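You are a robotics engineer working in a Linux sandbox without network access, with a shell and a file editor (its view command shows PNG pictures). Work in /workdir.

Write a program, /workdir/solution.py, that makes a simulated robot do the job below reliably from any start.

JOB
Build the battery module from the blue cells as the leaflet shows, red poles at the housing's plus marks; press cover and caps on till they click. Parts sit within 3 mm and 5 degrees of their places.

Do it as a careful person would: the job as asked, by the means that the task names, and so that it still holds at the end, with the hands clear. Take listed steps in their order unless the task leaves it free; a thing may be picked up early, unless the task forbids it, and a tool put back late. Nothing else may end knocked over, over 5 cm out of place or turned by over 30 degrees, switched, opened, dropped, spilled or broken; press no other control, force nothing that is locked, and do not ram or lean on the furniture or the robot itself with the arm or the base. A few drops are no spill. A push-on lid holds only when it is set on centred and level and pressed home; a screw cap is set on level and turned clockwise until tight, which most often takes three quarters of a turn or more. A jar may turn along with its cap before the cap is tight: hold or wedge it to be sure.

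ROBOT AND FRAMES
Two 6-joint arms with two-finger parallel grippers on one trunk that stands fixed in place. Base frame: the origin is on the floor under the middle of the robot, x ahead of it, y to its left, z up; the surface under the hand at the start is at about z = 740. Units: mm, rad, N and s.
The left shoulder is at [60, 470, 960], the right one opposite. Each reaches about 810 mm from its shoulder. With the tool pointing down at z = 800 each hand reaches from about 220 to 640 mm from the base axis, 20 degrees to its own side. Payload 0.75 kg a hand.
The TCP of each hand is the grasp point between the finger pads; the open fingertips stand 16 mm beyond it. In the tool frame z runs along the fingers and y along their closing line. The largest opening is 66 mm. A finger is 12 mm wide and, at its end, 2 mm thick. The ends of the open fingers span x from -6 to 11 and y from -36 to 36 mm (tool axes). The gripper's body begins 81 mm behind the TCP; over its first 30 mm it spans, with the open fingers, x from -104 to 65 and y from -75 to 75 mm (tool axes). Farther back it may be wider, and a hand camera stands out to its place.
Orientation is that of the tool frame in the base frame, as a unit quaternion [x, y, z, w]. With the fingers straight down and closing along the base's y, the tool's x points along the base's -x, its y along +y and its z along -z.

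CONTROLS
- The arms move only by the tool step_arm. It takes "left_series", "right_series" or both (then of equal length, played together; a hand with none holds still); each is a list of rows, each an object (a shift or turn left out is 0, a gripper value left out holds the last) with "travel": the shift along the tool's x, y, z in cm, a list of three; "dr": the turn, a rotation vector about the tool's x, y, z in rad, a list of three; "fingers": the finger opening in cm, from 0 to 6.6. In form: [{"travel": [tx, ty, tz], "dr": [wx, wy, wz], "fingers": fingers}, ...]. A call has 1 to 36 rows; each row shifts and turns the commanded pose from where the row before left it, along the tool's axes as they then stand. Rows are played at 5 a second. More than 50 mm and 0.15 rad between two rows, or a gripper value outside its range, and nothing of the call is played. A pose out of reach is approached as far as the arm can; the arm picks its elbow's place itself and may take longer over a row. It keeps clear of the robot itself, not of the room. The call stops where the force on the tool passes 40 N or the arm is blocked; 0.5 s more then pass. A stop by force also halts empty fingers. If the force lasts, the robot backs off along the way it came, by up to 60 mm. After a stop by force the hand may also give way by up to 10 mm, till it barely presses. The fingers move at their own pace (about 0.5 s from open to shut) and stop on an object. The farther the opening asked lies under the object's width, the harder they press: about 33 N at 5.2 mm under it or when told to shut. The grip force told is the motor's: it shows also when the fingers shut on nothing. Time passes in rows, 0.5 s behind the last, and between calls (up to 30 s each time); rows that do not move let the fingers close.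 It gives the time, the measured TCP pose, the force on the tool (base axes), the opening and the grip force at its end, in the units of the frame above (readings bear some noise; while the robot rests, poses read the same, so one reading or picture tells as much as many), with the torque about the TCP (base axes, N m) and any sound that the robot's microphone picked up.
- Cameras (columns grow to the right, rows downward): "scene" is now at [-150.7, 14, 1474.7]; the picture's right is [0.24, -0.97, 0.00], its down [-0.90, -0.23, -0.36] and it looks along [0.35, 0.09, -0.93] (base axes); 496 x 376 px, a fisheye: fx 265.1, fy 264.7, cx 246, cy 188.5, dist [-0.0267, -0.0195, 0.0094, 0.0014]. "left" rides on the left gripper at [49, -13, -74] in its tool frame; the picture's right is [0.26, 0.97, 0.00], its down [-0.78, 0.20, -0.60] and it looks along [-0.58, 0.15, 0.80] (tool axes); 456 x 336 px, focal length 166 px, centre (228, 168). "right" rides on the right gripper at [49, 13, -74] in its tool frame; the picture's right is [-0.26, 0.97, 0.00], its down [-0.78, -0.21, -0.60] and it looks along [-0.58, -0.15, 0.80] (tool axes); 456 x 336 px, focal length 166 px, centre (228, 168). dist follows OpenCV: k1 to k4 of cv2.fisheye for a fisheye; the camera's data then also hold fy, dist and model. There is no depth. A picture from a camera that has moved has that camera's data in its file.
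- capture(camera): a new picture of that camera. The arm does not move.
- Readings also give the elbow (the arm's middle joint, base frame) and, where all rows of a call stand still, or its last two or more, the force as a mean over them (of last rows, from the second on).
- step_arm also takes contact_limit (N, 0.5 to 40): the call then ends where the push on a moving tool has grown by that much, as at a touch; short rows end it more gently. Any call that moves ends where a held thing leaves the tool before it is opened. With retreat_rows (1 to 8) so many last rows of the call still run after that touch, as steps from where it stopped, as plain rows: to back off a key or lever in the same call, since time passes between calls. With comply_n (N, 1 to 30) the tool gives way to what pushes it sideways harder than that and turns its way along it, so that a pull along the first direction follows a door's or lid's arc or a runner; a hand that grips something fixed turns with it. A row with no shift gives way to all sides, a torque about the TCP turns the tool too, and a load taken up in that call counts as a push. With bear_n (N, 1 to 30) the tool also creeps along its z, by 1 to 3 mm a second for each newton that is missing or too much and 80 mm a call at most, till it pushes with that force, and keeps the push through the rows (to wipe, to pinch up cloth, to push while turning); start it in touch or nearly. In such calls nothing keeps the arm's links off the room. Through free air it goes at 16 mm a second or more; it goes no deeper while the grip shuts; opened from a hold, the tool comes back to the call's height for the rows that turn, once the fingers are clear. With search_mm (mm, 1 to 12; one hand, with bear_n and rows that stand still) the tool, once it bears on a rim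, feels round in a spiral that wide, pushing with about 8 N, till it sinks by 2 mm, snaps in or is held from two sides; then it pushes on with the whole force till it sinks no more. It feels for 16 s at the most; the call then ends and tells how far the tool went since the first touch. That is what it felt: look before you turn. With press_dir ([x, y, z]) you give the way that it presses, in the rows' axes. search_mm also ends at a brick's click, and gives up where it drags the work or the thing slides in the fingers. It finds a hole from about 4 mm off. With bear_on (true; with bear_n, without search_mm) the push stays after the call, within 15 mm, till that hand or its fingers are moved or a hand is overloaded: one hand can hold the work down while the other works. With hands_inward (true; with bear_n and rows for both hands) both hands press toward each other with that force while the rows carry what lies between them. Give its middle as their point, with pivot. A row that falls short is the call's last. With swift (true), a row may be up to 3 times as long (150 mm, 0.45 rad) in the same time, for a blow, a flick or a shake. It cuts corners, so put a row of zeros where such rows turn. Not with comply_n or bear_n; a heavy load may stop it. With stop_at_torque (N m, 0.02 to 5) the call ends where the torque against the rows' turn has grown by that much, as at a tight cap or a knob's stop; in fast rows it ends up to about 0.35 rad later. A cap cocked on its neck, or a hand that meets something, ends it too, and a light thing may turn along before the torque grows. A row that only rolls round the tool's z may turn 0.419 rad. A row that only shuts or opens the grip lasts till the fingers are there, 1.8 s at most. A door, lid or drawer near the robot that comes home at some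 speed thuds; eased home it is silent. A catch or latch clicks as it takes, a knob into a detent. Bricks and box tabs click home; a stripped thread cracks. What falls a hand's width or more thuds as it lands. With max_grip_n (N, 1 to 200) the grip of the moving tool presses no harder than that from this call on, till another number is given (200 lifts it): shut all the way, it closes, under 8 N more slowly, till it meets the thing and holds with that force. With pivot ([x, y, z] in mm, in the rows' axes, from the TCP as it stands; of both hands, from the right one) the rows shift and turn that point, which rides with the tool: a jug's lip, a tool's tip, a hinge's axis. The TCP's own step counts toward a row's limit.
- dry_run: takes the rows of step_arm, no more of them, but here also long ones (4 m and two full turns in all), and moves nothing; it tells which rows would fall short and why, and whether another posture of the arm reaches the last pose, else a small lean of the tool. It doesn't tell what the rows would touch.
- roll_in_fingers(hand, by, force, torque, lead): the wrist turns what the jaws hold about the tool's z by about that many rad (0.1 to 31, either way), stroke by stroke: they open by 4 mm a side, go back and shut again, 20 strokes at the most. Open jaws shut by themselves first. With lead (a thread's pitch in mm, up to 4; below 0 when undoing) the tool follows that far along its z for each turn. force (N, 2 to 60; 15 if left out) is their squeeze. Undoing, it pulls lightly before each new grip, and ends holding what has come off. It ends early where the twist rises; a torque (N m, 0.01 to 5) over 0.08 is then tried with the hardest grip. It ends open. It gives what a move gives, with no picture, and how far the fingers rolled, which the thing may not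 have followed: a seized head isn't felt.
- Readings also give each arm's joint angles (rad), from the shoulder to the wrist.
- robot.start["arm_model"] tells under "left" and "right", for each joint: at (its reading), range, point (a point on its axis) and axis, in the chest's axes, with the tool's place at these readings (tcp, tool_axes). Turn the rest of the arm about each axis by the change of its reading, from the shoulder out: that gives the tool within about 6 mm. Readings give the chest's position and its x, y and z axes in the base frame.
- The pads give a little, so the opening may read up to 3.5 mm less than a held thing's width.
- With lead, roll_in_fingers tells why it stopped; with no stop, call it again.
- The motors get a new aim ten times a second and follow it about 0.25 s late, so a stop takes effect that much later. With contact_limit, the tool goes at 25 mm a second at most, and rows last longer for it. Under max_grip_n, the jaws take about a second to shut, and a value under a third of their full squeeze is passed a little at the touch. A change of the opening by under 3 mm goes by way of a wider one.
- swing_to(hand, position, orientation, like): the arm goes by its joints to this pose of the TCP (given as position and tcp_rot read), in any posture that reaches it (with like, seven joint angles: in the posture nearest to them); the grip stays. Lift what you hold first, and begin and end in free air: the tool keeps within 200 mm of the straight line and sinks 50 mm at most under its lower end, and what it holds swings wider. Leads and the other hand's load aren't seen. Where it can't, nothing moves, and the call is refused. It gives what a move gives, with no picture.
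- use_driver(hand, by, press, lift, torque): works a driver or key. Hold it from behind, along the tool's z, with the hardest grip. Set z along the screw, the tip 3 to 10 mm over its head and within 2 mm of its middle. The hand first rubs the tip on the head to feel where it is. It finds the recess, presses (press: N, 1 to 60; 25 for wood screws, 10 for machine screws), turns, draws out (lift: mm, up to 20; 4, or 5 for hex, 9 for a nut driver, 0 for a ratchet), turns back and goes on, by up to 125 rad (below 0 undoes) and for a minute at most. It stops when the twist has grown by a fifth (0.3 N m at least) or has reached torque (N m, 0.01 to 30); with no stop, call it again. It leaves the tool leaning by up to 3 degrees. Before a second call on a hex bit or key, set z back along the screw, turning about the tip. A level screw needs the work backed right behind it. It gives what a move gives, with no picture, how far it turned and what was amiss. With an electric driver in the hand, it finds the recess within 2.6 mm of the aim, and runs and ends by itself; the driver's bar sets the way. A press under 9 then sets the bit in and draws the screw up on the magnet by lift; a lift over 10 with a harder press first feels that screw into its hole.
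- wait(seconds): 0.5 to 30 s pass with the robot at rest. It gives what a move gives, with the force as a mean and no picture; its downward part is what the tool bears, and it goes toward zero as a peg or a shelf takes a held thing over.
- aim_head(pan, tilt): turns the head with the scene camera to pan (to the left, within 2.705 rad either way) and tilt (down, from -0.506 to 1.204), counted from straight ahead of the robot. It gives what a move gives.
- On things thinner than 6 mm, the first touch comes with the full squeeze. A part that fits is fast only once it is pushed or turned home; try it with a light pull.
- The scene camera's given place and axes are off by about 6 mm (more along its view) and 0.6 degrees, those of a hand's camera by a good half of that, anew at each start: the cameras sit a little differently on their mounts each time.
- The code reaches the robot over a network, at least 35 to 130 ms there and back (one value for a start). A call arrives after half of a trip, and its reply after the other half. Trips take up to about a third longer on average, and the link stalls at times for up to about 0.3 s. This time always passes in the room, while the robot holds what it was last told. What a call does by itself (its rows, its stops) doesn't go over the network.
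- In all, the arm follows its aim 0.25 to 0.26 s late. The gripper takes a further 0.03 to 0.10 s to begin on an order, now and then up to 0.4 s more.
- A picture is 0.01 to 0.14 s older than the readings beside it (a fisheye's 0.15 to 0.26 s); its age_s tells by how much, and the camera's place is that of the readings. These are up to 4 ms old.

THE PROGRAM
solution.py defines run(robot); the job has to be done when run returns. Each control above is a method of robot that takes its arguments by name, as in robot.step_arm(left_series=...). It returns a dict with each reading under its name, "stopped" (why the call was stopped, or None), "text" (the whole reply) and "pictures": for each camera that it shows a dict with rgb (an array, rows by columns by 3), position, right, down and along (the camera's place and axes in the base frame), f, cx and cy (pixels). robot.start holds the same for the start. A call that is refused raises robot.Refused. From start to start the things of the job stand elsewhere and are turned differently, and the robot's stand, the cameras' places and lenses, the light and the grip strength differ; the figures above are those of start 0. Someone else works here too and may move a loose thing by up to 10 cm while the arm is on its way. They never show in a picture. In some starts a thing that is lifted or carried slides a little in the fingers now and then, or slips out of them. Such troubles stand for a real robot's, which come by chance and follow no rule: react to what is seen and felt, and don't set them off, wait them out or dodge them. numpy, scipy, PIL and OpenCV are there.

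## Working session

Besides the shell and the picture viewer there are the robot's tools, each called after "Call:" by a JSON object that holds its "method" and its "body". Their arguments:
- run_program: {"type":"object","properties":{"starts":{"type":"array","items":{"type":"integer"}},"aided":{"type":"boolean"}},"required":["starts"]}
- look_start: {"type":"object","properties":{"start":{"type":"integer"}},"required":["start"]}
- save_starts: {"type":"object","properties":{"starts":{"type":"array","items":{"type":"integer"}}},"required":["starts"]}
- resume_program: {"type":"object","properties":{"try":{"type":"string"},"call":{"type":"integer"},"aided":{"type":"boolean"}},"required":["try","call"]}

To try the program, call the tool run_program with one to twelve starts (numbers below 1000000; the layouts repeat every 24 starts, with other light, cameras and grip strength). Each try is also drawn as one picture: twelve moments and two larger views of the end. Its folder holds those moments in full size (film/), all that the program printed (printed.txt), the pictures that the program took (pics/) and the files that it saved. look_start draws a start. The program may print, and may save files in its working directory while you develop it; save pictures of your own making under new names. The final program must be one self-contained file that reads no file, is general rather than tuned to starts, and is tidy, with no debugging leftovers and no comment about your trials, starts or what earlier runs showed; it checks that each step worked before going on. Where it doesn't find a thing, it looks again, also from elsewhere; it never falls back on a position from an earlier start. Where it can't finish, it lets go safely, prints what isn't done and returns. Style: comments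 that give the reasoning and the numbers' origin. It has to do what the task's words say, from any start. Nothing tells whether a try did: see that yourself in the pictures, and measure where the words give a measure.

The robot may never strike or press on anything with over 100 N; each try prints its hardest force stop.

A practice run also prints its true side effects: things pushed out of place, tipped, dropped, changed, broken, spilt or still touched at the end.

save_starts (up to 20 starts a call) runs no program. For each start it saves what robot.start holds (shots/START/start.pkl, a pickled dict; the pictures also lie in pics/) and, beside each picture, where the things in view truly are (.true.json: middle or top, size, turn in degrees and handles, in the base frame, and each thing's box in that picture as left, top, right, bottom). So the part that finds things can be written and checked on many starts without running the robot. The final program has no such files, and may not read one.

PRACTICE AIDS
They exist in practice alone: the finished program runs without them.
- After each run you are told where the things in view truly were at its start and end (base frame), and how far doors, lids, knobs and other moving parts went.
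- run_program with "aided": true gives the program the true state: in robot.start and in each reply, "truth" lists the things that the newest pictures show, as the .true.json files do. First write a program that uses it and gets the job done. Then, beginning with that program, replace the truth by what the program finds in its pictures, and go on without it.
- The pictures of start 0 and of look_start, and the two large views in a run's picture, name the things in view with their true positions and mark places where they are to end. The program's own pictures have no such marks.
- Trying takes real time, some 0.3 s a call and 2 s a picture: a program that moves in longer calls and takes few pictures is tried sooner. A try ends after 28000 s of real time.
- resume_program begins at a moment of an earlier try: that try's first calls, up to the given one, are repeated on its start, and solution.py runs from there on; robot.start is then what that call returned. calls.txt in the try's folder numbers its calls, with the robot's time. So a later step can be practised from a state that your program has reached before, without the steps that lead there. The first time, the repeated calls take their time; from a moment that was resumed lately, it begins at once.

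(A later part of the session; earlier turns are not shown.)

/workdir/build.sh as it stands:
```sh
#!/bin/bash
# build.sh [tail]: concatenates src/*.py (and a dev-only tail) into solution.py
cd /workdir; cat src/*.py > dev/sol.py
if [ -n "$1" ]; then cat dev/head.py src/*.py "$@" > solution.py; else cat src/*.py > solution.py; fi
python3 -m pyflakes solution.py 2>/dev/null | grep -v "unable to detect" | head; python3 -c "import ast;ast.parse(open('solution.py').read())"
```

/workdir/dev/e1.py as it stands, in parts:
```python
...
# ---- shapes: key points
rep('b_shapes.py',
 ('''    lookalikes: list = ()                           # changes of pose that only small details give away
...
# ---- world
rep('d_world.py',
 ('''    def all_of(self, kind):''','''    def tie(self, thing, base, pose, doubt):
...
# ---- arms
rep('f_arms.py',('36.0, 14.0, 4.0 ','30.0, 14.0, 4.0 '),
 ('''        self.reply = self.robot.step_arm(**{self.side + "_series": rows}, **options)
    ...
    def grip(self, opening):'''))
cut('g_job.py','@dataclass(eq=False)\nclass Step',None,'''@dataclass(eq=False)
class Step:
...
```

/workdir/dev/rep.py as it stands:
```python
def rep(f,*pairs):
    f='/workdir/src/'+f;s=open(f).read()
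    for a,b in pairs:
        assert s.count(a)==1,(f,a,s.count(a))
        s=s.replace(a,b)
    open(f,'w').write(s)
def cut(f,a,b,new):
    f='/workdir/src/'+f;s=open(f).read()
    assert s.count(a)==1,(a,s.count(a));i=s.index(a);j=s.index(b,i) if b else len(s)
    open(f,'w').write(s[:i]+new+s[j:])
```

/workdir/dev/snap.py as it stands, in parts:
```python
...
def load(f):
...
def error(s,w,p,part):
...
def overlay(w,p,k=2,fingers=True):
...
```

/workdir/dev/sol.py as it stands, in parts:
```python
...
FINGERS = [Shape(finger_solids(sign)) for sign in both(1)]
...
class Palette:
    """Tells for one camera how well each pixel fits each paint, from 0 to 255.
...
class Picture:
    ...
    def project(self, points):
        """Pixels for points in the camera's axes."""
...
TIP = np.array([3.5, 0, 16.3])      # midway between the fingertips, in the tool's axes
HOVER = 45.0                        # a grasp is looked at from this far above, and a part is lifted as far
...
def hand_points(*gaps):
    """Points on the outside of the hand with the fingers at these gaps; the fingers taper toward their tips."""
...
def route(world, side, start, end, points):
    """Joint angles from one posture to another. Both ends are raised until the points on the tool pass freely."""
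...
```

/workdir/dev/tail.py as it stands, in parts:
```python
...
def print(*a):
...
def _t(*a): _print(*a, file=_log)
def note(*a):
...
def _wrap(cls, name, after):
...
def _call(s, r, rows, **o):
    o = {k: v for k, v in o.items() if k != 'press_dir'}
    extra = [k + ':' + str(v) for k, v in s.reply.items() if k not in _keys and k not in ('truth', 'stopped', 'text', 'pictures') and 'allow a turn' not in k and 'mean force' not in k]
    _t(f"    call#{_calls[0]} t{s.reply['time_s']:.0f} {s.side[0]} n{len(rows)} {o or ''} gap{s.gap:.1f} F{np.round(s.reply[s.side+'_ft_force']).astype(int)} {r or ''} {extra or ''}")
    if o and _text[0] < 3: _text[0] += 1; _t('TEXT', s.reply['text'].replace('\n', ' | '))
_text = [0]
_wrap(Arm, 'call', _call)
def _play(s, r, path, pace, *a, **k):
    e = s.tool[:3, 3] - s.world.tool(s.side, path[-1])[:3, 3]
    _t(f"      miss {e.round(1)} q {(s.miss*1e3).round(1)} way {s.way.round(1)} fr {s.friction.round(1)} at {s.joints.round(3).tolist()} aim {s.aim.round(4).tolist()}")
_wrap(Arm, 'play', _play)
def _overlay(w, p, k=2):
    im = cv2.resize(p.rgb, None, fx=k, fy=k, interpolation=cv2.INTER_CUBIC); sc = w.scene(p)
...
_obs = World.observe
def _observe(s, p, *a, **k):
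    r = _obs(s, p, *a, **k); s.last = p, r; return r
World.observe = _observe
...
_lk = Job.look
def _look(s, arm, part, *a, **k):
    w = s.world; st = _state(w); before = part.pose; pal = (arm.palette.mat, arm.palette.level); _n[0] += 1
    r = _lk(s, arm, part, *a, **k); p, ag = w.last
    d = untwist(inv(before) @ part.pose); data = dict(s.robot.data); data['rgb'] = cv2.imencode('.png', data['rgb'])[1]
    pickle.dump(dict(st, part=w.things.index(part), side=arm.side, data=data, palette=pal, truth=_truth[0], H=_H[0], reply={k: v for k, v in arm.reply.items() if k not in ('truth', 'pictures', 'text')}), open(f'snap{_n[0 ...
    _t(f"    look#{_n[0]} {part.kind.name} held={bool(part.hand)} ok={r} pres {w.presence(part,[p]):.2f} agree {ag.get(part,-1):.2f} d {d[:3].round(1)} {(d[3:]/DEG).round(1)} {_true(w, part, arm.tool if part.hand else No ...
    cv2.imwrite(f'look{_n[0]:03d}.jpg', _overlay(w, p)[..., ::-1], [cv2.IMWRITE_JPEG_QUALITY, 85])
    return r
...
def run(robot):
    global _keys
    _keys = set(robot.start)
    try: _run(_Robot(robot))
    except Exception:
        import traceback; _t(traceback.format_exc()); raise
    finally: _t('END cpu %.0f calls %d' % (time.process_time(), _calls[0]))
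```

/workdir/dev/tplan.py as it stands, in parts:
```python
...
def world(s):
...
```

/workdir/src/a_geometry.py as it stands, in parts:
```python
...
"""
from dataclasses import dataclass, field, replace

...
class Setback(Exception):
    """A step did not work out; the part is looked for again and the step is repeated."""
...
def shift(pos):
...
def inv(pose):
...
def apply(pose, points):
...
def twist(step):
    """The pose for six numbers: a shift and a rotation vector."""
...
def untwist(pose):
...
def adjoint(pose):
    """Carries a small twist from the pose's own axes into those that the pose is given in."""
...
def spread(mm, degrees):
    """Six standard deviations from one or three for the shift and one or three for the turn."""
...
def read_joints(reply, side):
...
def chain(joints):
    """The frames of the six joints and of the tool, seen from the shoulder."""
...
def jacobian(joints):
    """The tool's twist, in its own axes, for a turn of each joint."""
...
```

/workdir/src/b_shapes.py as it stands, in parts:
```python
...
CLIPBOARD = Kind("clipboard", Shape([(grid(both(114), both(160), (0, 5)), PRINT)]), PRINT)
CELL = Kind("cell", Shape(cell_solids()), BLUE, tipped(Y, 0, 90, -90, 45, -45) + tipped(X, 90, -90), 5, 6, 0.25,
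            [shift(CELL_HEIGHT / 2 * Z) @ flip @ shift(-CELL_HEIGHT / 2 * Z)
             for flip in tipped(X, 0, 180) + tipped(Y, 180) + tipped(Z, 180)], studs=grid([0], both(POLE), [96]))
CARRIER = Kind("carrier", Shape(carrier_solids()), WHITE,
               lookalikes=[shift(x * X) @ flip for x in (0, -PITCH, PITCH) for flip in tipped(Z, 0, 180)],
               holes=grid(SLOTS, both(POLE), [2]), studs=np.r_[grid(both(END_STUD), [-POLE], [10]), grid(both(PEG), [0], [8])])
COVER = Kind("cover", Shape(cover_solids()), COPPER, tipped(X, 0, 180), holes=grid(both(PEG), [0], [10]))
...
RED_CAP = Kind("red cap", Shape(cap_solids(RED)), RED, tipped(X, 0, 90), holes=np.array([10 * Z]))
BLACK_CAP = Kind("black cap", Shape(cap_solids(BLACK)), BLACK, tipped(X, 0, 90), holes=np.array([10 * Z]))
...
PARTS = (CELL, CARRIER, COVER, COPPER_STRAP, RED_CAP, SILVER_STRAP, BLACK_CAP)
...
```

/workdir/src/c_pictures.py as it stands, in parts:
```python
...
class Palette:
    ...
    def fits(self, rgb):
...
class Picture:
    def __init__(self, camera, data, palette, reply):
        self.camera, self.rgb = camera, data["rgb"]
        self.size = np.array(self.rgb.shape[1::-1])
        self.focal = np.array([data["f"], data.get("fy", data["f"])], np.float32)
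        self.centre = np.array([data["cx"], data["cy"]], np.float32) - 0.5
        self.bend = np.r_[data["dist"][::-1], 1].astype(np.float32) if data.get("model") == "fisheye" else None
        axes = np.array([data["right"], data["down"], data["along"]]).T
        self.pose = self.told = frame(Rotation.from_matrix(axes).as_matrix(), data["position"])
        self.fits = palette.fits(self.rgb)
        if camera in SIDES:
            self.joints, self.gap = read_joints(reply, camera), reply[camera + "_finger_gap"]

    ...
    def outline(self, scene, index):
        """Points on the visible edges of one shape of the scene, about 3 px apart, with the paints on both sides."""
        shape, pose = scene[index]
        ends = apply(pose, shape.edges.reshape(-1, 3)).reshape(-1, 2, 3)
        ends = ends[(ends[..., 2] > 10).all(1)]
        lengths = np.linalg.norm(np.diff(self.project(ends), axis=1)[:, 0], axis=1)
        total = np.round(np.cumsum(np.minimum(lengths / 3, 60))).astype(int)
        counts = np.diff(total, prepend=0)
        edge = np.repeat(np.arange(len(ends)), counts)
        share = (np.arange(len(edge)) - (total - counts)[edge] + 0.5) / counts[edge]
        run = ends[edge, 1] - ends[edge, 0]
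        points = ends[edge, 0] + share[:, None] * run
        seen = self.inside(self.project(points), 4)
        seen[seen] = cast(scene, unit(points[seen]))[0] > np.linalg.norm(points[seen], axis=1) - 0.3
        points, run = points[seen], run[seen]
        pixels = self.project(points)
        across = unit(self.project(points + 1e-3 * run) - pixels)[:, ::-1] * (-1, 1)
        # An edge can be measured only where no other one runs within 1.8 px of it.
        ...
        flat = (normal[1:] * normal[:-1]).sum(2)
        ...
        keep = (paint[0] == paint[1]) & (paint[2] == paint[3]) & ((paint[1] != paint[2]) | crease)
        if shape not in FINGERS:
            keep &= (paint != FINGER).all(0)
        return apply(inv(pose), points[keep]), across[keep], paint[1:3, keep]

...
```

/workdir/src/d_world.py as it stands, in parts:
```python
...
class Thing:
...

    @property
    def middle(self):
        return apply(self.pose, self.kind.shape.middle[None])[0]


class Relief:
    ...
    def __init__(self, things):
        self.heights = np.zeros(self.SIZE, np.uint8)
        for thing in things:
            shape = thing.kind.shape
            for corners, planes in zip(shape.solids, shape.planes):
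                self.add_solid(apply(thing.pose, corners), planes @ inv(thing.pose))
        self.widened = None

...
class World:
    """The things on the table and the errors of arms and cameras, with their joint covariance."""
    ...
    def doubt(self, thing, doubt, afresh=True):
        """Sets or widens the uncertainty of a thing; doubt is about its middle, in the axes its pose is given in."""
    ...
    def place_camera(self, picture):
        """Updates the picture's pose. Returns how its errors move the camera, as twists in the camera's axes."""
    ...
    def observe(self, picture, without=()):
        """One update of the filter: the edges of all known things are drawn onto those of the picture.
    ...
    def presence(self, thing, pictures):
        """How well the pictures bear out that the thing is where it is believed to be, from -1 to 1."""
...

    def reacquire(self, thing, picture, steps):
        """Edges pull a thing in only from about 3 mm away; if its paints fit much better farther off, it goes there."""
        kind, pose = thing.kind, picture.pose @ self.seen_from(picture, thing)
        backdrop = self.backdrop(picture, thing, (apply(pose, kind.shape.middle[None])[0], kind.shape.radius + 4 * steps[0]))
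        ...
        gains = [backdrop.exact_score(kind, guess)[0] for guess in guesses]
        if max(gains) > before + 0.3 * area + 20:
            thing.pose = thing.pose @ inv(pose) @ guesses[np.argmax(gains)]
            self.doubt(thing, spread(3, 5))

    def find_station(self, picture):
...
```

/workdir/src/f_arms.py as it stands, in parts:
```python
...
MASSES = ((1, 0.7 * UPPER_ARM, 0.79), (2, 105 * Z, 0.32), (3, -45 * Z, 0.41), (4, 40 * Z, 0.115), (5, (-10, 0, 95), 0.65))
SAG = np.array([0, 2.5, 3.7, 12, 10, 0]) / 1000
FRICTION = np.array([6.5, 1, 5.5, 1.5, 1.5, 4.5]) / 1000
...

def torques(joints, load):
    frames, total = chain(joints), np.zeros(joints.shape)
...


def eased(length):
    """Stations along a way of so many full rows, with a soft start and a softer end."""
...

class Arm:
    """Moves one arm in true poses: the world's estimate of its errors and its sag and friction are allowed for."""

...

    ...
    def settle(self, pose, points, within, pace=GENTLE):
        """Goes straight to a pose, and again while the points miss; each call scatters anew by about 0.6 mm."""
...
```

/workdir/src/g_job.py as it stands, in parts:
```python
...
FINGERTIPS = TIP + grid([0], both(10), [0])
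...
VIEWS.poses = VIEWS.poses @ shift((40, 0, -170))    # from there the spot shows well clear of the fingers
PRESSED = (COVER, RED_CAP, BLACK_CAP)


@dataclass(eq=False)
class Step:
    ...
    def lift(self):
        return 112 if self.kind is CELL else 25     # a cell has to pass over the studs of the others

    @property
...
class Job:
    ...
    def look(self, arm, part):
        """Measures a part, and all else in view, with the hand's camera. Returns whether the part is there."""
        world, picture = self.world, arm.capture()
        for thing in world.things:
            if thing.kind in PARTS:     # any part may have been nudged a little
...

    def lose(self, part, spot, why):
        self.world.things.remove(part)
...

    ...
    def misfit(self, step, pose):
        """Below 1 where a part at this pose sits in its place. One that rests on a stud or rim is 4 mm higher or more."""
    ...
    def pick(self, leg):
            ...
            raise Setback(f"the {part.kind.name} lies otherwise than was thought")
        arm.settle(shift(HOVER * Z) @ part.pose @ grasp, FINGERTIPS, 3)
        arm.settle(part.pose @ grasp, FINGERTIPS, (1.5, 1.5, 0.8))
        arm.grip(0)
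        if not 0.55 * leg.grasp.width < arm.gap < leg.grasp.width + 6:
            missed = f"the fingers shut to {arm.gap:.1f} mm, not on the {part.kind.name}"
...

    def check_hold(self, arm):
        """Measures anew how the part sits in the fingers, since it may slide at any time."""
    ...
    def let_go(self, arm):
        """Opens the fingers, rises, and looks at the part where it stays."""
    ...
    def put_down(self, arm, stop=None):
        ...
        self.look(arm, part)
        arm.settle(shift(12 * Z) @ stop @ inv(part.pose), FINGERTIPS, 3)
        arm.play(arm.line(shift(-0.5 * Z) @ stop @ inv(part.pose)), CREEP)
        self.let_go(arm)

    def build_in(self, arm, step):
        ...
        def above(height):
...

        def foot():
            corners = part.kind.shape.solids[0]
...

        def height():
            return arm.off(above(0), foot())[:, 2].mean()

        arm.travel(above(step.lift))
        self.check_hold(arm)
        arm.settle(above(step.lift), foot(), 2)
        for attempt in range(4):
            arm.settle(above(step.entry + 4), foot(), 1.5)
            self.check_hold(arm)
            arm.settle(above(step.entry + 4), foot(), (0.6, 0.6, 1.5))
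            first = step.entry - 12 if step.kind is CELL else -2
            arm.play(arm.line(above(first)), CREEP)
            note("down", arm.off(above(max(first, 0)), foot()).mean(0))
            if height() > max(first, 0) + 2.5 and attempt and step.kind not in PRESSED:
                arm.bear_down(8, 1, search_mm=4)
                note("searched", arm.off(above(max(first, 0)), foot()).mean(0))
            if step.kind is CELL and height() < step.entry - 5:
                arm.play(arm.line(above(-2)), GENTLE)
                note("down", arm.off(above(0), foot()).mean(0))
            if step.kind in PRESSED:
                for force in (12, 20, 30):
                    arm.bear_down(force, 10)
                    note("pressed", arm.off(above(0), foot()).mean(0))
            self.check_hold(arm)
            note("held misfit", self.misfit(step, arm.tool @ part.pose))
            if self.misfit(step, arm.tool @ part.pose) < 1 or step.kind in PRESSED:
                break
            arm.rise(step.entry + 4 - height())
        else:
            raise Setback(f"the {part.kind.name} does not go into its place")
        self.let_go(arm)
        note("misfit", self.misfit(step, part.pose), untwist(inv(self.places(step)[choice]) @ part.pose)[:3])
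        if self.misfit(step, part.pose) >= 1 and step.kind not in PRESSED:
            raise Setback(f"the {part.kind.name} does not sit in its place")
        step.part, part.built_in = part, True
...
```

```bash
cd /workdir/dev; cat > /tmp/e.py <<'E'
from rep import *
rep('b_shapes.py',('5, 6, 0.25,','5, 6, 0.48,'))
cut('f_arms.py','SAG = np.array','def torques','''SAG = np.array([0, 2.8, 2.6, 15, 9.5, 0]) / 1000
FRICTION = np.array([4.7, 4.4, 5.3, 1, 1, 4.6]) / 1000
LOAD_FRICTION = np.array([0, 1.1, 0.45, 2.5, 1.5, 0]) / 1000
SCATTER = spread(0.8, 0.13)         # every call's aim is off by about this, anew each time
UNSURE = spread(10, 1.5)            # how well the command is known after the robot has changed it by itself
BRISK, GENTLE, CREEP = 30.0, 14.0, 4.0      # mm a row; 300 mm count as 1 rad


''')
cut('f_arms.py','class Arm:',None,'''def row_lengths(joints):
    """The tool's steps from each posture to the next, and their sizes in mm."""
    tools = chain(joints)[-1]
    steps = untwist(inv(tools[:-1]) @ tools[1:])
    return steps, np.maximum(np.linalg.norm(steps[:, :3], axis=1), 300 * np.linalg.norm(steps[:, 3:], axis=1))


class Arm:
    """Moves one arm in true poses: the world's estimate of its errors and its sag and friction are allowed for.

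    Rows only add to the robot's command, which can't be read. So the command (aim, as joint angles) and the strength of
    the friction are estimated by a small Kalman filter from where free moves end.
    """

    def __init__(self, robot, world, side):
        self.robot, self.world, self.side = robot, world, side
        self.reply, self.palette = robot.start, Palette()
        self.held, self.sounds = None, ""
        self.friction, self.covariance = 1.0, np.diag([0] * 6 + [0.15 ** 2])
        self.aim, self.ways = self.command(self.joints, 0), np.zeros(6)
        self.doubt_aim(spread(2, 0.4))

    @property
    def joints(self):
        return read_joints(self.reply, self.side)

    @property
    def tool(self):
        return self.world.tool(self.side, self.joints)

    @property
    def gap(self):
        return self.reply[self.side + "_finger_gap"]

    # ---- the command

    def yielding(self, joints, push=0):
        """The sag and the friction of each joint, in rad, while the tool pushes down with so many N."""
        weight = torques(joints, (self.held.kind.mass if self.held else 0) - push / 9.81)
        return SAG * weight, FRICTION + LOAD_FRICTION * np.abs(weight)

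    def command(self, joints, ways, push=0):
        """What to command for the joints to arrive at these angles, each coming from the given way (-1 to 1)."""
        sag, friction = self.yielding(joints, push)
        return joints - sag + ways * self.friction * friction

    def doubt_aim(self, doubt):
        carry = adjoint(chain(self.aim)[-1]) * doubt
        self.covariance[:6, :6] += carry @ carry.T

    def learn(self, miss, moved):
        """One update of the filter after a free move. Returns whether the miss can be put down to the command."""
        to_joints = np.linalg.inv(jacobian(self.aim))
        rows = np.c_[to_joints @ adjoint(inv(chain(self.aim)[-1])), -self.ways * self.yielding(self.joints)[1]]
        # A joint that hardly moved may stick anywhere within its friction, and so tells nothing.
        noise = np.where((np.abs(self.ways) > 0.99) & (np.abs(moved) > 0.01), 0.0015, 0.02)
        total = rows @ self.covariance @ rows.T + (to_joints * SCATTER ** 2) @ to_joints.T + np.diag(noise ** 2)
        if miss @ np.linalg.solve(total, miss) > 60:
            self.doubt_aim(UNSURE)
            return False
        gain = self.covariance @ rows.T @ np.linalg.inv(total)
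        change = gain @ miss
        self.aim, self.friction = self.aim + rows[:, :6] @ change[:6], self.friction + change[6]
        self.covariance = self.covariance - gain @ rows @ self.covariance
        self.doubt_aim(spread(0.08, 0.01))
        return True

    def call(self, rows, **options):
        try:
            self.reply = self.robot.step_arm(**{self.side + "_series": rows}, **options)
        except self.robot.Refused as refusal:
            raise Setback(f"a move was refused: {refusal}") from refusal
        self.sounds += str(self.reply.get("heard", ""))
        if self.reply["stopped"] or options:
            self.aim = self.command(self.joints, 0, options.get("bear_n", 0))
            self.doubt_aim(UNSURE)
        return self.reply["stopped"]

    def send(self, aims, opening=None):
        """Plays a series of commands, split up where a row would be too long. Returns why it was stopped, if it was."""
        aims = np.vstack([self.aim, aims])
        while (long := np.flatnonzero(row_lengths(aims)[1] > 42)).size:
            aims = np.insert(aims, long + 1, (aims[long] + aims[long + 1]) / 2, 0)
        steps = row_lengths(aims)[0]
        for first in range(0, len(steps), 35):
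            rows = [{"travel": (step[:3] / 10).tolist(), "dr": step[3:].tolist()} for step in steps[first:first + 35]]
            if opening is not None:
                rows[0]["fingers"] = opening / 10
            if stopped := self.call(rows + [{}]):
                return stopped
            self.aim = aims[first + len(rows)]
        return None

    def play(self, path, pace, opening=None):
        """Follows joint angles. Returns why it was stopped, if it was."""
        path = np.vstack([self.joints, path])
        marks = np.r_[0, np.cumsum(row_lengths(path)[1] / pace + 1e-9)]
        calls = int(marks[-1] / 30) + 1
        for number in range(calls):
            stations = number * marks[-1] / calls + eased(marks[-1] / calls)
            targets = np.array([np.interp(stations, marks, angles) for angles in path.T]).T
            # A joint that has less than 1.5 mrad to go is left in the middle of its friction, where it stays put.
            ways = [np.zeros(6)]
            for change in np.diff(targets, axis=0, prepend=self.joints[None]):
                ways.append(np.clip(ways[-1] + change / 0.0015, -1, 1))
            self.ways = ways[-1]
            if stopped := self.send(self.command(targets, np.array(ways[1:])), opening):
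                return stopped
        return None

    # ---- moves

    def line(self, *poses):
        """Joint angles that take the tool straight from each pose to the next."""
        shares = np.arange(1, 13) / 12
        return np.vstack([self.world.joints(self.side, start @ twist(np.outer(shares, untwist(inv(start) @ end))))
                          for start, end in zip((self.tool,) + poses, poses)])

    def off(self, pose, points):
        """How far points that ride on the tool are from where this pose of it would have them."""
        return apply(self.tool, points) - apply(pose, points)

    def move(self, path, pace=GENTLE, opening=None):
        """A move through free air."""
        def missed():
            return np.abs(self.off(self.world.tool(self.side, path[-1]), TIP[None])).max()

        start = self.joints
        stopped = self.play(path, pace, opening)
        if not stopped and self.learn(self.joints - path[-1], self.joints - start) and missed() > 6:
            stopped = self.play(path[-1:], GENTLE)
        if stopped or missed() > 9:
            raise Setback(stopped or f"something is in the way of the {self.side} hand")

    def travel(self, pose, opening=None):
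        points = hand_points(self.gap, self.gap if opening is None else opening)
        if self.held:
            points = np.vstack([points, apply(self.held.pose, self.held.kind.shape.spots[::4])])
        path = route(self.world, self.side, self.joints, self.world.joints(self.side, pose), points)
        self.move(path[1:], BRISK, opening)

    def rise(self, height):
        self.move(self.line(shift(height * Z) @ self.tool))

    def lower(self, pose, height, pace):
        """Comes straight down onto a pose from that height, having made up for any sideways error above it.

        The arm gives by about 1 mm for each N, so a touch on the way is gentle.
        """
        if stopped := self.play(self.line(shift(height * Z) @ pose, pose), pace):
            raise Setback(stopped)

    def press(self, force):
        """Pushes straight down and eases off again, by commanding the sag that such a force would cause."""
        pushes = force * np.r_[np.linspace(0.1, 1, 8), 1, 1, np.linspace(0.8, 0, 5)]
        if stopped := self.send([self.command(self.joints, self.ways * (push > 0), push) for push in pushes]):
            raise Setback(stopped)

    def feel_for_hole(self):
        self.call([{}], bear_n=8, search_mm=4, press_dir=(-self.tool[2, :3]).tolist())

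    def grip(self, opening):
        self.call([{"fingers": opening / 10}, {}])

    def capture(self):
        data = self.robot.capture(camera=self.side)["pictures"][self.side]
        picture = Picture(self.side, data, self.palette, self.reply)
        self.world.place_camera(picture)
        return picture
''')
rep('d_world.py',
('''        self.heights = np.zeros(self.SIZE, np.uint8)
''','''        self.heights = np.zeros(self.SIZE, np.uint8)
        # The robot keeps its hands off its own beam (x < 190, 105 mm high) and shoulders, as dry_run shows.
        self.heights[:90] = 105
        self.heights[:50, 230:430] = self.heights[:50, 1170:1370] = 255
'''),
('''    @property
    def housing(self):''','''    def saved(self):
        return deepcopy(([thing.pose for thing in self.things], self.errors, self.seen_at, self.covariance))

    def restore(self, saved):
        poses, self.errors, self.seen_at, self.covariance = deepcopy(saved)
        for thing, pose in zip(self.things, poses):
            thing.pose = pose

    @property
    def housing(self):'''),
('''    def reacquire(self, thing, picture, steps):
        """Edges pull a thing in only from about 3 mm away; if its paints fit much better farther off, it goes there."""
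''','''    def reacquire(self, thing, picture, steps):
        """Moves a thing to a pose nearby where its paints fit much better, and returns whether there is one."""
'''),
('''        if max(gains) > before + 0.3 * area + 20:
            thing.pose = thing.pose @ inv(pose) @ guesses[np.argmax(gains)]
            self.doubt(thing, spread(3, 5))
''','''        if max(gains) < before + 0.15 * area + 20:
            return False
        thing.pose = thing.pose @ inv(pose) @ guesses[np.argmax(gains)]
        self.doubt(thing, spread(3, 5))
        return True

    def measure(self, part, picture):
        """Fits a part, and all else in view, to a close picture. Returns whether the part is there.

        Edges pull a part in only from about 3 mm away, so poses that its paints suggest are tried as well. The best fit
        is judged mostly by the edges, since silver on the white carrier hardly shows by its paint.
        """
        for thing in self.things:
            if thing.kind in PARTS:     # any part may have been nudged a little
                self.doubt(thing, spread((0.1, 0.1, 0.02), (0.03, 0.03, 0.1)), afresh=False)
        self.doubt(part, spread(1, 1.5), afresh=False)
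        start = self.saved()
        best = 0.55, start
        for steps in (None, spread(4, 7), spread(9, 20)):
            self.restore(start)
            self.place_camera(picture)
            if steps is None or self.reacquire(part, picture, steps):
                score = self.observe(picture).get(part, 0) + 0.5 * min(self.presence(part, [picture]), 1)
                if score > best[0]:
                    best = score + 0.05, self.saved()
            if steps is not None and best[0] > 0.9:
                break
        self.restore(best[1])
        self.place_camera(picture)
        return best[1] is not start
'''))
rep('a_geometry.py',('from dataclasses import','from copy import deepcopy\nfrom dataclasses import'))
cut('g_job.py','        world, picture = self.world, arm.capture()\n        for thing','    def lose','''        return self.world.measure(part, arm.capture())

''')
rep('g_job.py',
('''        return 112 if self.kind is CELL else 25     # a cell has to pass over the studs of the others
''','''        return 112 if self.kind is CELL else self.entry + RUN_UP    # a cell has to pass over the studs of the others
'''),
('PRESSED = (COVER, RED_CAP, BLACK_CAP)\n','PRESSED = (COVER, RED_CAP, BLACK_CAP)\nRUN_UP = 15.0           # joints stick in short moves, so a part is lined up while it comes down this far\n'),
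('''        arm.settle(shift(HOVER * Z) @ part.pose @ grasp, FINGERTIPS, 3)
        arm.settle(part.pose @ grasp, FINGERTIPS, (1.5, 1.5, 0.8))
        arm.grip(0)
''','''        # The fingertips had better graze the mat than miss the edge of a thin part.
        target, allowance = part.pose @ grasp, -0.7 * Z
        for height in (HOVER - RUN_UP, RUN_UP, RUN_UP):
            arm.lower(shift(allowance) @ target, height, GENTLE)
            miss = arm.off(target, TIP[None])[0]
            if np.abs(miss[:2]).max() < 2.2 and miss[2] < (0.8 if part.kind is CARRIER else 2):
                break
            allowance = allowance - np.clip(miss, -4, 4) / 2
        if np.abs(miss).max() > 7:
            raise Setback(f"the fingers don't get down to the {part.kind.name}")
        arm.grip(0)
'''),
('''        arm.settle(shift(12 * Z) @ stop @ inv(part.pose), FINGERTIPS, 3)
        arm.play(arm.line(shift(-0.5 * Z) @ stop @ inv(part.pose)), CREEP)
''','''        arm.lower(shift(-Z) @ stop @ inv(part.pose), HOVER - RUN_UP, 2 * CREEP)
'''))
cut('g_job.py','        def foot():','        self.let_go(arm)\n        note("misfit"','''        def height():
            return arm.off(above(0), apply(part.pose, step.marks))[:, 2].mean()

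        arm.travel(above(step.lift))
        if step.kind is CELL:
            self.check_hold(arm)
            arm.move(arm.line(above(step.lift - 6), above(step.entry + RUN_UP)))
        # A cell first goes only 12 mm into its slot: if it lands on the rim instead, it pushes with about 10 N.
        depth = step.entry - 12 if step.kind is CELL else -2
        for attempt in range(5):
            self.check_hold(arm)
            arm.sounds = ""
            arm.lower(above(depth), step.entry + 3 - depth, CREEP)
            note("down", arm.off(above(max(depth, 0)), apply(part.pose, step.marks)).mean(0))
            if attempt and height() > max(depth, 0) + 3 and "snap" not in arm.sounds:
                arm.feel_for_hole()
                note("searched", arm.off(above(max(depth, 0)), apply(part.pose, step.marks)).mean(0))
            if step.kind is CELL and height() < step.entry - 5:
                arm.play(arm.line(above(-2)), GENTLE)
                note("down", arm.off(above(0), apply(part.pose, step.marks)).mean(0))
            for force in (10, 18, 26) if step.kind in PRESSED else ():
                if "snap" not in arm.sounds and height() < step.entry - 3:
                    arm.press(force)
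                    note("pressed", force, arm.off(above(0), apply(part.pose, step.marks)).mean(0))
            if "snap" in arm.sounds and step.kind in PRESSED:
                break
            self.check_hold(arm)
            note("held misfit", self.misfit(step, arm.tool @ part.pose))
            if self.misfit(step, arm.tool @ part.pose) < 1 and step.kind not in PRESSED:
                break
            arm.rise(step.entry + RUN_UP - height())
        else:
            raise Setback(f"the {part.kind.name} does not go into its place")
''')
E
PYTHONPATH=. python3 /tmp/e.py && cat > /tmp/e2.py <<'E'
s=open('/workdir/dev/tail.py').read()
s=s.replace('''    _t(f"      miss {e.round(1)} q {(s.miss*1e3).round(1)} way {s.way.round(1)} fr {s.friction.round(1)} at {s.joints.round(3).tolist()} aim {s.aim.round(4).tolist()}")''','''    _t(f"      miss {e.round(1)} q {((s.joints-path[-1])*1e3).round(1)} way {s.ways.round(1)} fr [{s.friction:.2f}] at {s.joints.round(3).tolist()} aim {s.aim.round(4).tolist()}")''')
s=s.replace("_wrap(Arm, 'play', _play)","_wrap(Arm, 'play', _play)\n_wrap(Arm, 'learn', lambda s, r, *a: r or _t('   UNEXPLAINED miss', (a[0]*1e3).round()))")
s=s.replace("""    if o and _text[0] < 3: _text[0] += 1; _t('TEXT', s.reply['text'].replace('\\n', ' | '))\n""","")
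s=s.replace("""_t(f"    call#{_calls[0]}""","""_t(f"    {'CALL' if r or extra or o else 'call'}#{_calls[0]}""")
s=s.replace("""    r = _obs(s, p, *a, **k); s.last = p, r; return r""","""    r = _obs(s, p, *a, **k); s.last = p, r; s.seen = getattr(s, 'seen', []) + [r]; return r""")
s=s.replace("""    r = _lk(s, arm, part, *a, **k); p, ag = w.last""","""    w.seen = []; r = _lk(s, arm, part, *a, **k); p, ag = w.last""")
s=s.replace("agree {ag.get(part,-1):.2f}","agree {'/'.join('%.2f' % a.get(part,-1) for a in w.seen)}")
s=s.replace("import traceback; _t(traceback.format_exc()); raise","import traceback; _t(traceback.format_exc()); _print('CRASH', traceback.format_exc()[-150:])")
open('/workdir/dev/tail.py','w').write(s)
E
python3 /tmp/e2.py; cd ..; ./build.sh dev/tail.py; cat > dev/tlook.py <<'E'
import sys,time
from snap import *
# offline: every saved look again with World.measure; prints the ones that fail or are far off
fs=[f for pat in sys.argv[1].split(',') for f in sorted(glob.glob(f'/workdir/runs/{pat}/snap*.pkl'))][::int(sys.argv[2]) if len(sys.argv)>2 else 1]
R=[]
for f in fs:
    s,w,p,part=load(f);e0=error(s,w,p,part)[1];seen=[];ob=w.observe
    w.observe=lambda p:(seen.append(ob(p)),seen[-1])[1]
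    t=time.time();ok=w.measure(part,p);q,e=error(s,w,p,part);pr=w.presence(part,[p])
    R.append((part.kind.name,bool(part.hand),ok,e,time.time()-t))
    if not ok or np.abs(e).max()>3 or len(seen)>1: print(f[-15:-4],part.kind.name,part.hand,ok,'e0',e0,'e',e,'ag',np.array([a.get(part,-1) for a in seen])*10,'pr %.2f'%pr,flush=True)
for k in sorted({r[:2] for r in R}):
    E=np.array([r[3] for r in R if r[:2]==k and r[2] and np.abs(r[3]).max()<6]);print(k,len(E),'mean',E.mean(0),'sd',E.std(0))
print('time',np.mean([r[4] for r in R]))
E
cd dev; export OMP_NUM_THREADS=1; (python3 tlook.py 014_start96,014_start100 > /tmp/o1 2>&1 & python3 tlook.py 014_start98,014_start99 > /tmp/o2 2>&1; wait); cat /tmp/o1 /tmp/o2 | cut -c1-150
```

```text
t96/snap008 cell None True e0 [ 0.5 -1.9  0.5] e [ 0. -2.  1.] ag [7.  6.8] pr 1.11
t96/snap020 cell None True e0 [ 1.4 -0.3 -0.5] e [0.5 0.5 0.2] ag [7.5 7.8] pr 0.74
t96/snap042 cell None True e0 [0.4 1.8 0.9] e [-1.2  1.1  2.1] ag [8.2 8.8] pr 0.88
t96/snap043 cell None True e0 [0.4 1.3 1.9] e [ 1.  -2.   0.3] ag [6.2 6.7] pr 1.05
t96/snap075 copper strap None True e0 [-0.4 -0.2 -0.1] e [-0.4  0.1  0.6] ag [9.  8.6] pr 0.90
t96/snap079 copper strap right True e0 [-2.2 -0.4  0.2] e [-1.9 -0.2 -0.7] ag [7.9 6.4] pr 0.75
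t96/snap090 silver strap left True e0 [ 2.1 -0.3  0.3] e [ 2.1 -0.3  0. ] ag [7.3 1.4] pr 0.49
t96/snap091 silver strap left False e0 [ 7.1  8.7 -5.8] e [ 7.1  8.7 -5.8] ag [0.6 2.1 1.6] pr -0.26
t96/snap092 silver strap None True e0 [-2.  -8.7  2.3] e [-0.   0.3  0.5] ag [4.8 9.1] pr 0.96
t96/snap096 silver strap left True e0 [-0.5  0.5  1.9] e [-0.9  0.1  0.4] ag [5.7 0.5 0.7] pr 0.33
t96/snap097 silver strap left True e0 [-7.6  8.2 21.8] e [-0.  -2.   7.4] ag [0.6 0.9 4.2] pr 0.73
100/snap012 cell None True e0 [ 1.3 -1.5  0.5] e [ 0.7 -0.2  0.8] ag [8.5 8.4] pr 0.78
100/snap075 silver strap None False e0 [26.3 59.6  0.5] e [26.3 59.6  0.5] ag [  0. -10. -10.] pr -0.69
100/snap085 silver strap left True e0 [-0.2  0.2 -1. ] e [-0.6  0.1  0.3] ag [8.5 1.6] pr 0.40
100/snap086 silver strap left True e0 [-0.5 -0.3  1.2] e [-0.7 -1.1  1.3] ag [6.3 0.4 0.5] pr 0.18
100/snap087 silver strap left True e0 [-3.9 23.8  2.2] e [-3.4  2.3  3.3] ag [0.  6.5] pr 0.63
100/snap088 silver strap None True e0 [-6.1  8.7  5.5] e [-0.7  0.9  1.3] ag [3.4 7. ] pr 0.91
100/snap089 silver strap None True e0 [-6.1  8.4  4.4] e [-0.4  2.3  5.8] ag [ 3.4 10. ] pr 0.94
('carrier', False) 4 mean [ 0.1 -0.2  0.9] sd [0.3 0.3 0.4]
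('carrier', True) 8 mean [ 0.  -0.4  0.7] sd [0.3 0.5 0.4]
('cell', False) 28 mean [ 0.  -0.2  0.3] sd [0.7 0.9 0.7]
('cell', True) 58 mean [ 0.2 -0.2 -0.3] sd [0.7 0.9 0.7]
('copper strap', False) 20 mean [-0.   0.1  0.3] sd [0.6 0.4 1. ]
('copper strap', True) 42 mean [-0.1  0.1  0.1] sd [0.8 0.5 1. ]
('silver strap', False) 8 mean [-0.   0.4  0.9] sd [0.8 0.8 2.1]
('silver strap', True) 15 mean [ 0.2 -0.1  0. ] sd [1.4 0.7 1.2]
time 0.27736842119565575
t98/snap001 cell None True e0 [ 0.2 -0.7 -0.1] e [ 1.2 -0.9  0.4] ag [8.8 8.8] pr 0.96
t98/snap005 cell right True e0 [ 0.9 -1.   0. ] e [ 1.6 -0.9 -0.5] ag [7.7 1.2 3.7] pr -0.20
t98/snap006 cell right True e0 [0.4 3.6 0.4] e [-0.9 -0.8  1.4] ag [4.8 7.5] pr 1.23
t98/snap019 cell None True e0 [-1.1 -0.2 -0.8] e [-1.2 -0.4 -0.3] ag [8.6 8.5] pr 0.95
t98/snap029 cell None True e0 [-1.1 -0.  -1.1] e [-0.3 -0.3 -0.6] ag [8.4 8.4] pr 1.01
t98/snap036 cell None True e0 [-1.  -0.3 -0.3] e [-0.8  1.3  1.2] ag [8.2 9. ] pr 1.47
t98/snap039 cell None True e0 [ 0.4  3.6 -0.6] e [ 0.2  1.3 -1.1] ag [8.1 7.9] pr 1.31
t98/snap045 cell None True e0 [0.1 1.7 0.1] e [2.  0.6 0.5] ag [8.2 8.9] pr 0.85
t98/snap054 cell None True e0 [ 0.8 -0.   0.4] e [0.2 0.8 0.1] ag [8.6 8.4] pr 1.33
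t98/snap066 copper strap None True e0 [-0.4  1.5 -0.4] e [ 0.3  1.1 -0.3] ag [7.8 7.6] pr 0.91
t98/snap086 copper strap right True e0 [-1.1  1.9 -3.1] e [-1.6  1.2 -3.4] ag [6.8] pr 0.76
t98/snap089 copper strap right True e0 [-0.1 -0.7 -0.3] e [-1.7  0.9 -1.4] ag [7.  7.9] pr 0.92
t98/snap103 silver strap right False e0 [-0.8 -0.2 -0.2] e [-0.8 -0.2 -0.2] ag [3.9] pr 0.07
t98/snap110 silver strap left True e0 [ 0.2  0.5 -0.4] e [-0.8  0.1  0.5] ag [5.9 2.8 1.1] pr 0.17
t98/snap111 silver strap left True e0 [  8.8 -16.2   0.4] e [ 2.4 -2.1  3.9] ag [0.2 6.2] pr 0.89
t98/snap117 silver strap left True e0 [ 0.4  0.  -0.5] e [-0.2 -0.2  0. ] ag [5.6 0.6 0.4] pr 0.15
t98/snap118 silver strap left True e0 [ -1.7 -17.7  -0.8] e [ 0.6 -1.4  1.4] ag [0.  6.2] pr 0.87
t98/snap123 silver strap left True e0 [ 0.3 -0.4  0.7] e [-0.3 -0.5  0.2] ag [7. 2.] pr 0.27
t98/snap124 silver strap left True e0 [-1.  -0.   1.2] e [-1.1  0.1  1.2] ag [5.5 0.8 0.1] pr 0.16
t98/snap126 silver strap None True e0 [1.4 0.5 2.7] e [ 0.1 -0.8  1.5] ag [9.7 9.9] pr 0.96
t98/snap131 silver strap left True e0 [-0.8 -0.1 -0.5] e [-1.  -0.3 -0.6] ag [8.2 1.1] pr 0.01
t99/snap019 cell None True e0 [-1.4 -0.3  0.3] e [ 0.  -0.7  1.5] ag [8.1 8.2] pr 1.36
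t99/snap037 cell None True e0 [-0.8  0.5 -0.1] e [-0.1  0.4  0.4] ag [8.4 8.4] pr 1.55
t99/snap088 copper strap right True e0 [-0.3 -2.3 -0.6] e [-1.   1.1 -1.1] ag [7.2 9.5] pr 0.87
t99/snap090 copper strap None True e0 [-0.2  1.   0.5] e [-0.2 -0.5  0.3] ag [7.1 7. ] pr 0.67
t99/snap100 silver strap left True e0 [ 1.7 -0.7 -0.5] e [ 0.7 -0.3  0. ] ag [6.5 1.3 2.1] pr 0.34
t99/snap101 silver strap left True e0 [ -8.1 -12.4  -4. ] e [-2.3  2.1 -2.6] ag [0.3 7.4] pr 0.91
t99/snap102 silver strap None True e0 [-2.7  2.  -1.1] e [ 0.1  0.9 -1.6] ag [9.6 9.2] pr 0.96
t99/snap110 silver strap left True e0 [ 1.1 -1.3 -5.4] e [ 1.1  0.3 -2.3] ag [8.4 7.1] pr 0.87
('carrier', False) 8 mean [0.1 0.2 0.1] sd [0.5 0.2 0.3]
('carrier', True) 14 mean [0.1 0.1 0.1] sd [0.5 0.4 0.4]
('cell', False) 36 mean [-0.2 -0.1  0.4] sd [0.9 0.8 0.8]
('cell', True) 65 mean [ 0.  -0.1 -0.3] sd [0.8 0.7 0.9]
('copper strap', False) 26 mean [-0.2  0.2  0.2] sd [0.5 0.7 0.7]
('copper strap', True) 46 mean [-0.5  0.3 -0.7] sd [0.6 0.7 1. ]
('cover', False) 2 mean [ 0.   0.5 -0.1] sd [0.9 0.5 0.2]
('cover', True) 8 mean [0.1 0.5 0.3] sd [1.  0.7 0.5]
('silver strap', False) 20 mean [-0.1  0.2  0.1] sd [0.5 0.7 0.9]
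('silver strap', True) 40 mean [ 0.  -0.  -0.2] sd [1.  0.8 1.1]
time 0.2705815537531573
```

```bash
cd /workdir/dev; cat > /tmp/q.py <<'E'
import sys;sys.path.insert(0,'/workdir/dev')
from snap import *
ims=[]
for f in ['98/snap103','98/snap117','100/snap086','96/snap096']:
    s,w,p,part=load(f'/workdir/runs/014_start{f}.pkl');w.measure(part,p);im=overlay(w,p,5,False);c=((p.project(apply(inv(w.mounts[p.camera]),TIP[None]))[0])*5).astype(int);ims.append(im[c[1]-280:c[1]+280,c[0]-350:c[0]+350])
cv2.imwrite('/tmp/a.png',np.vstack([np.hstack(ims[:2]),np.hstack(ims[2:])])[...,::-1])
E
OMP_NUM_THREADS=1 python3 /tmp/q.py
```

```text
(no output)
```

View /tmp/a.png

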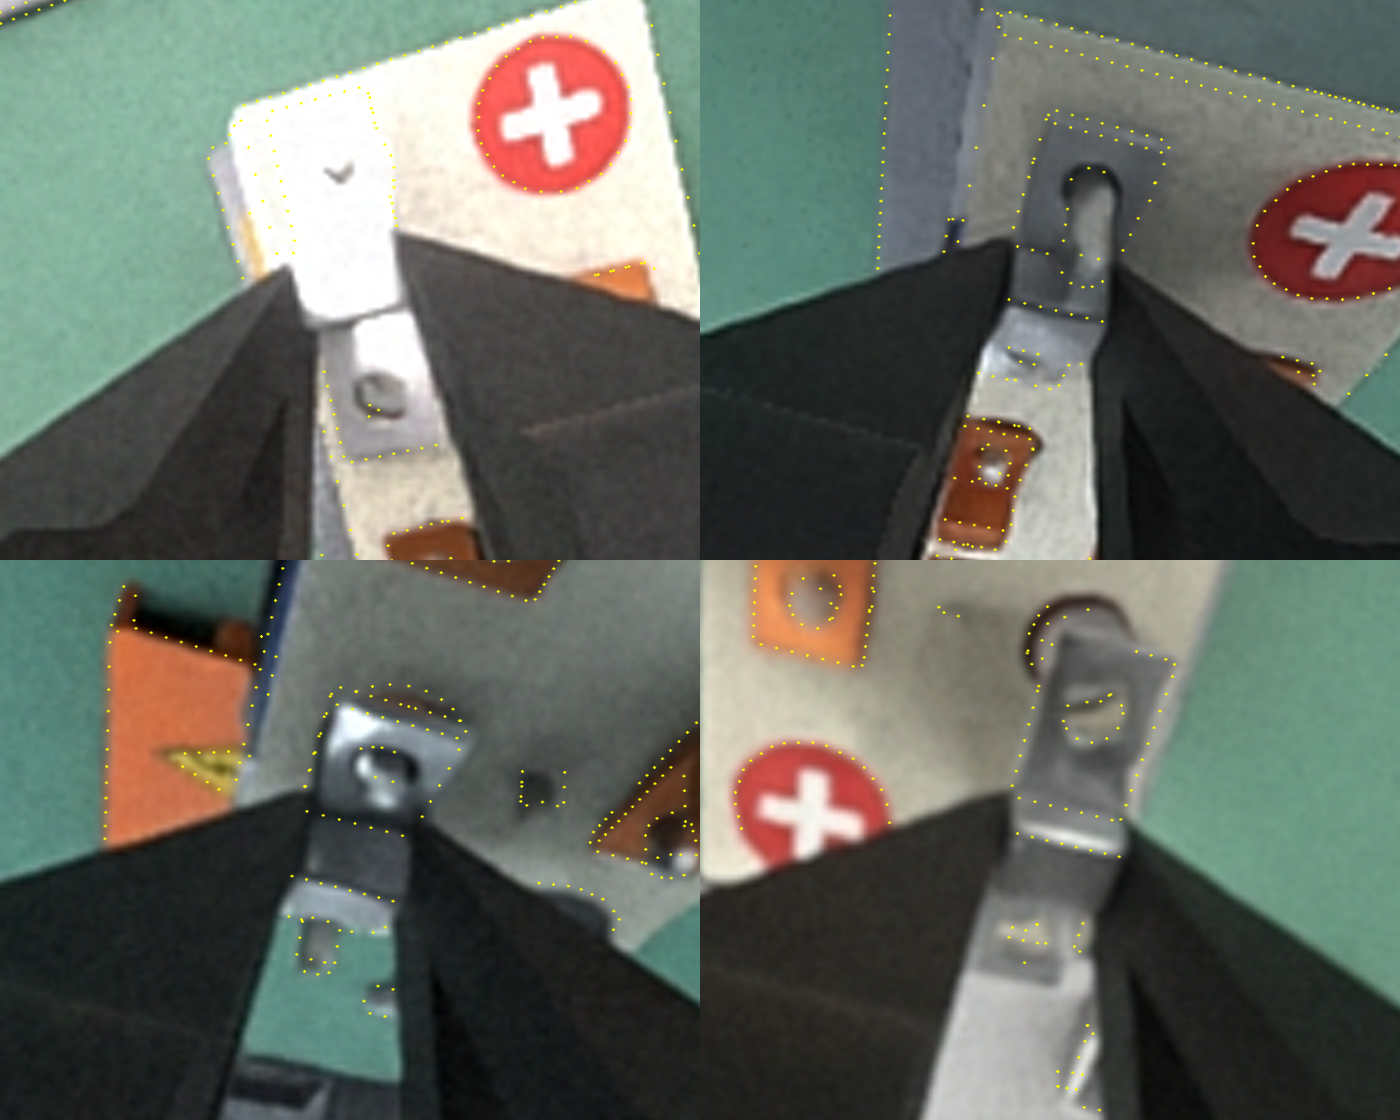

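```bash
cd /workdir/dev; cat > /tmp/e.py <<'E'
from rep import *
rep('c_pictures.py',
('''        self.fits = palette.fits(self.rgb)
''','''        self.fits = palette.fits(self.rgb)
        self.glare = cv2.erode(self.rgb.min(2), np.ones((5, 5))) > 240      # no edge shows where all is white
'''),
('''        if shape not in FINGERS:
''','''        keep &= ~self.glare[tuple(np.round(pixels[:, ::-1]).astype(int).T)]
        if shape not in FINGERS:
'''))
rep('d_world.py',('best = 0.55, start','best = 0.5, start'))
E
PYTHONPATH=. python3 /tmp/e.py; cd ..; ./build.sh dev/tail.py; cd dev; OMP_NUM_THREADS=1 python3 - <<'E'
from snap import *
s,w,p,part=load('/workdir/runs/014_start98/snap103.pkl');print(w.measure(part,p),w.observe(p)[part])
E
```

```text
True 0.6129032258064516
```

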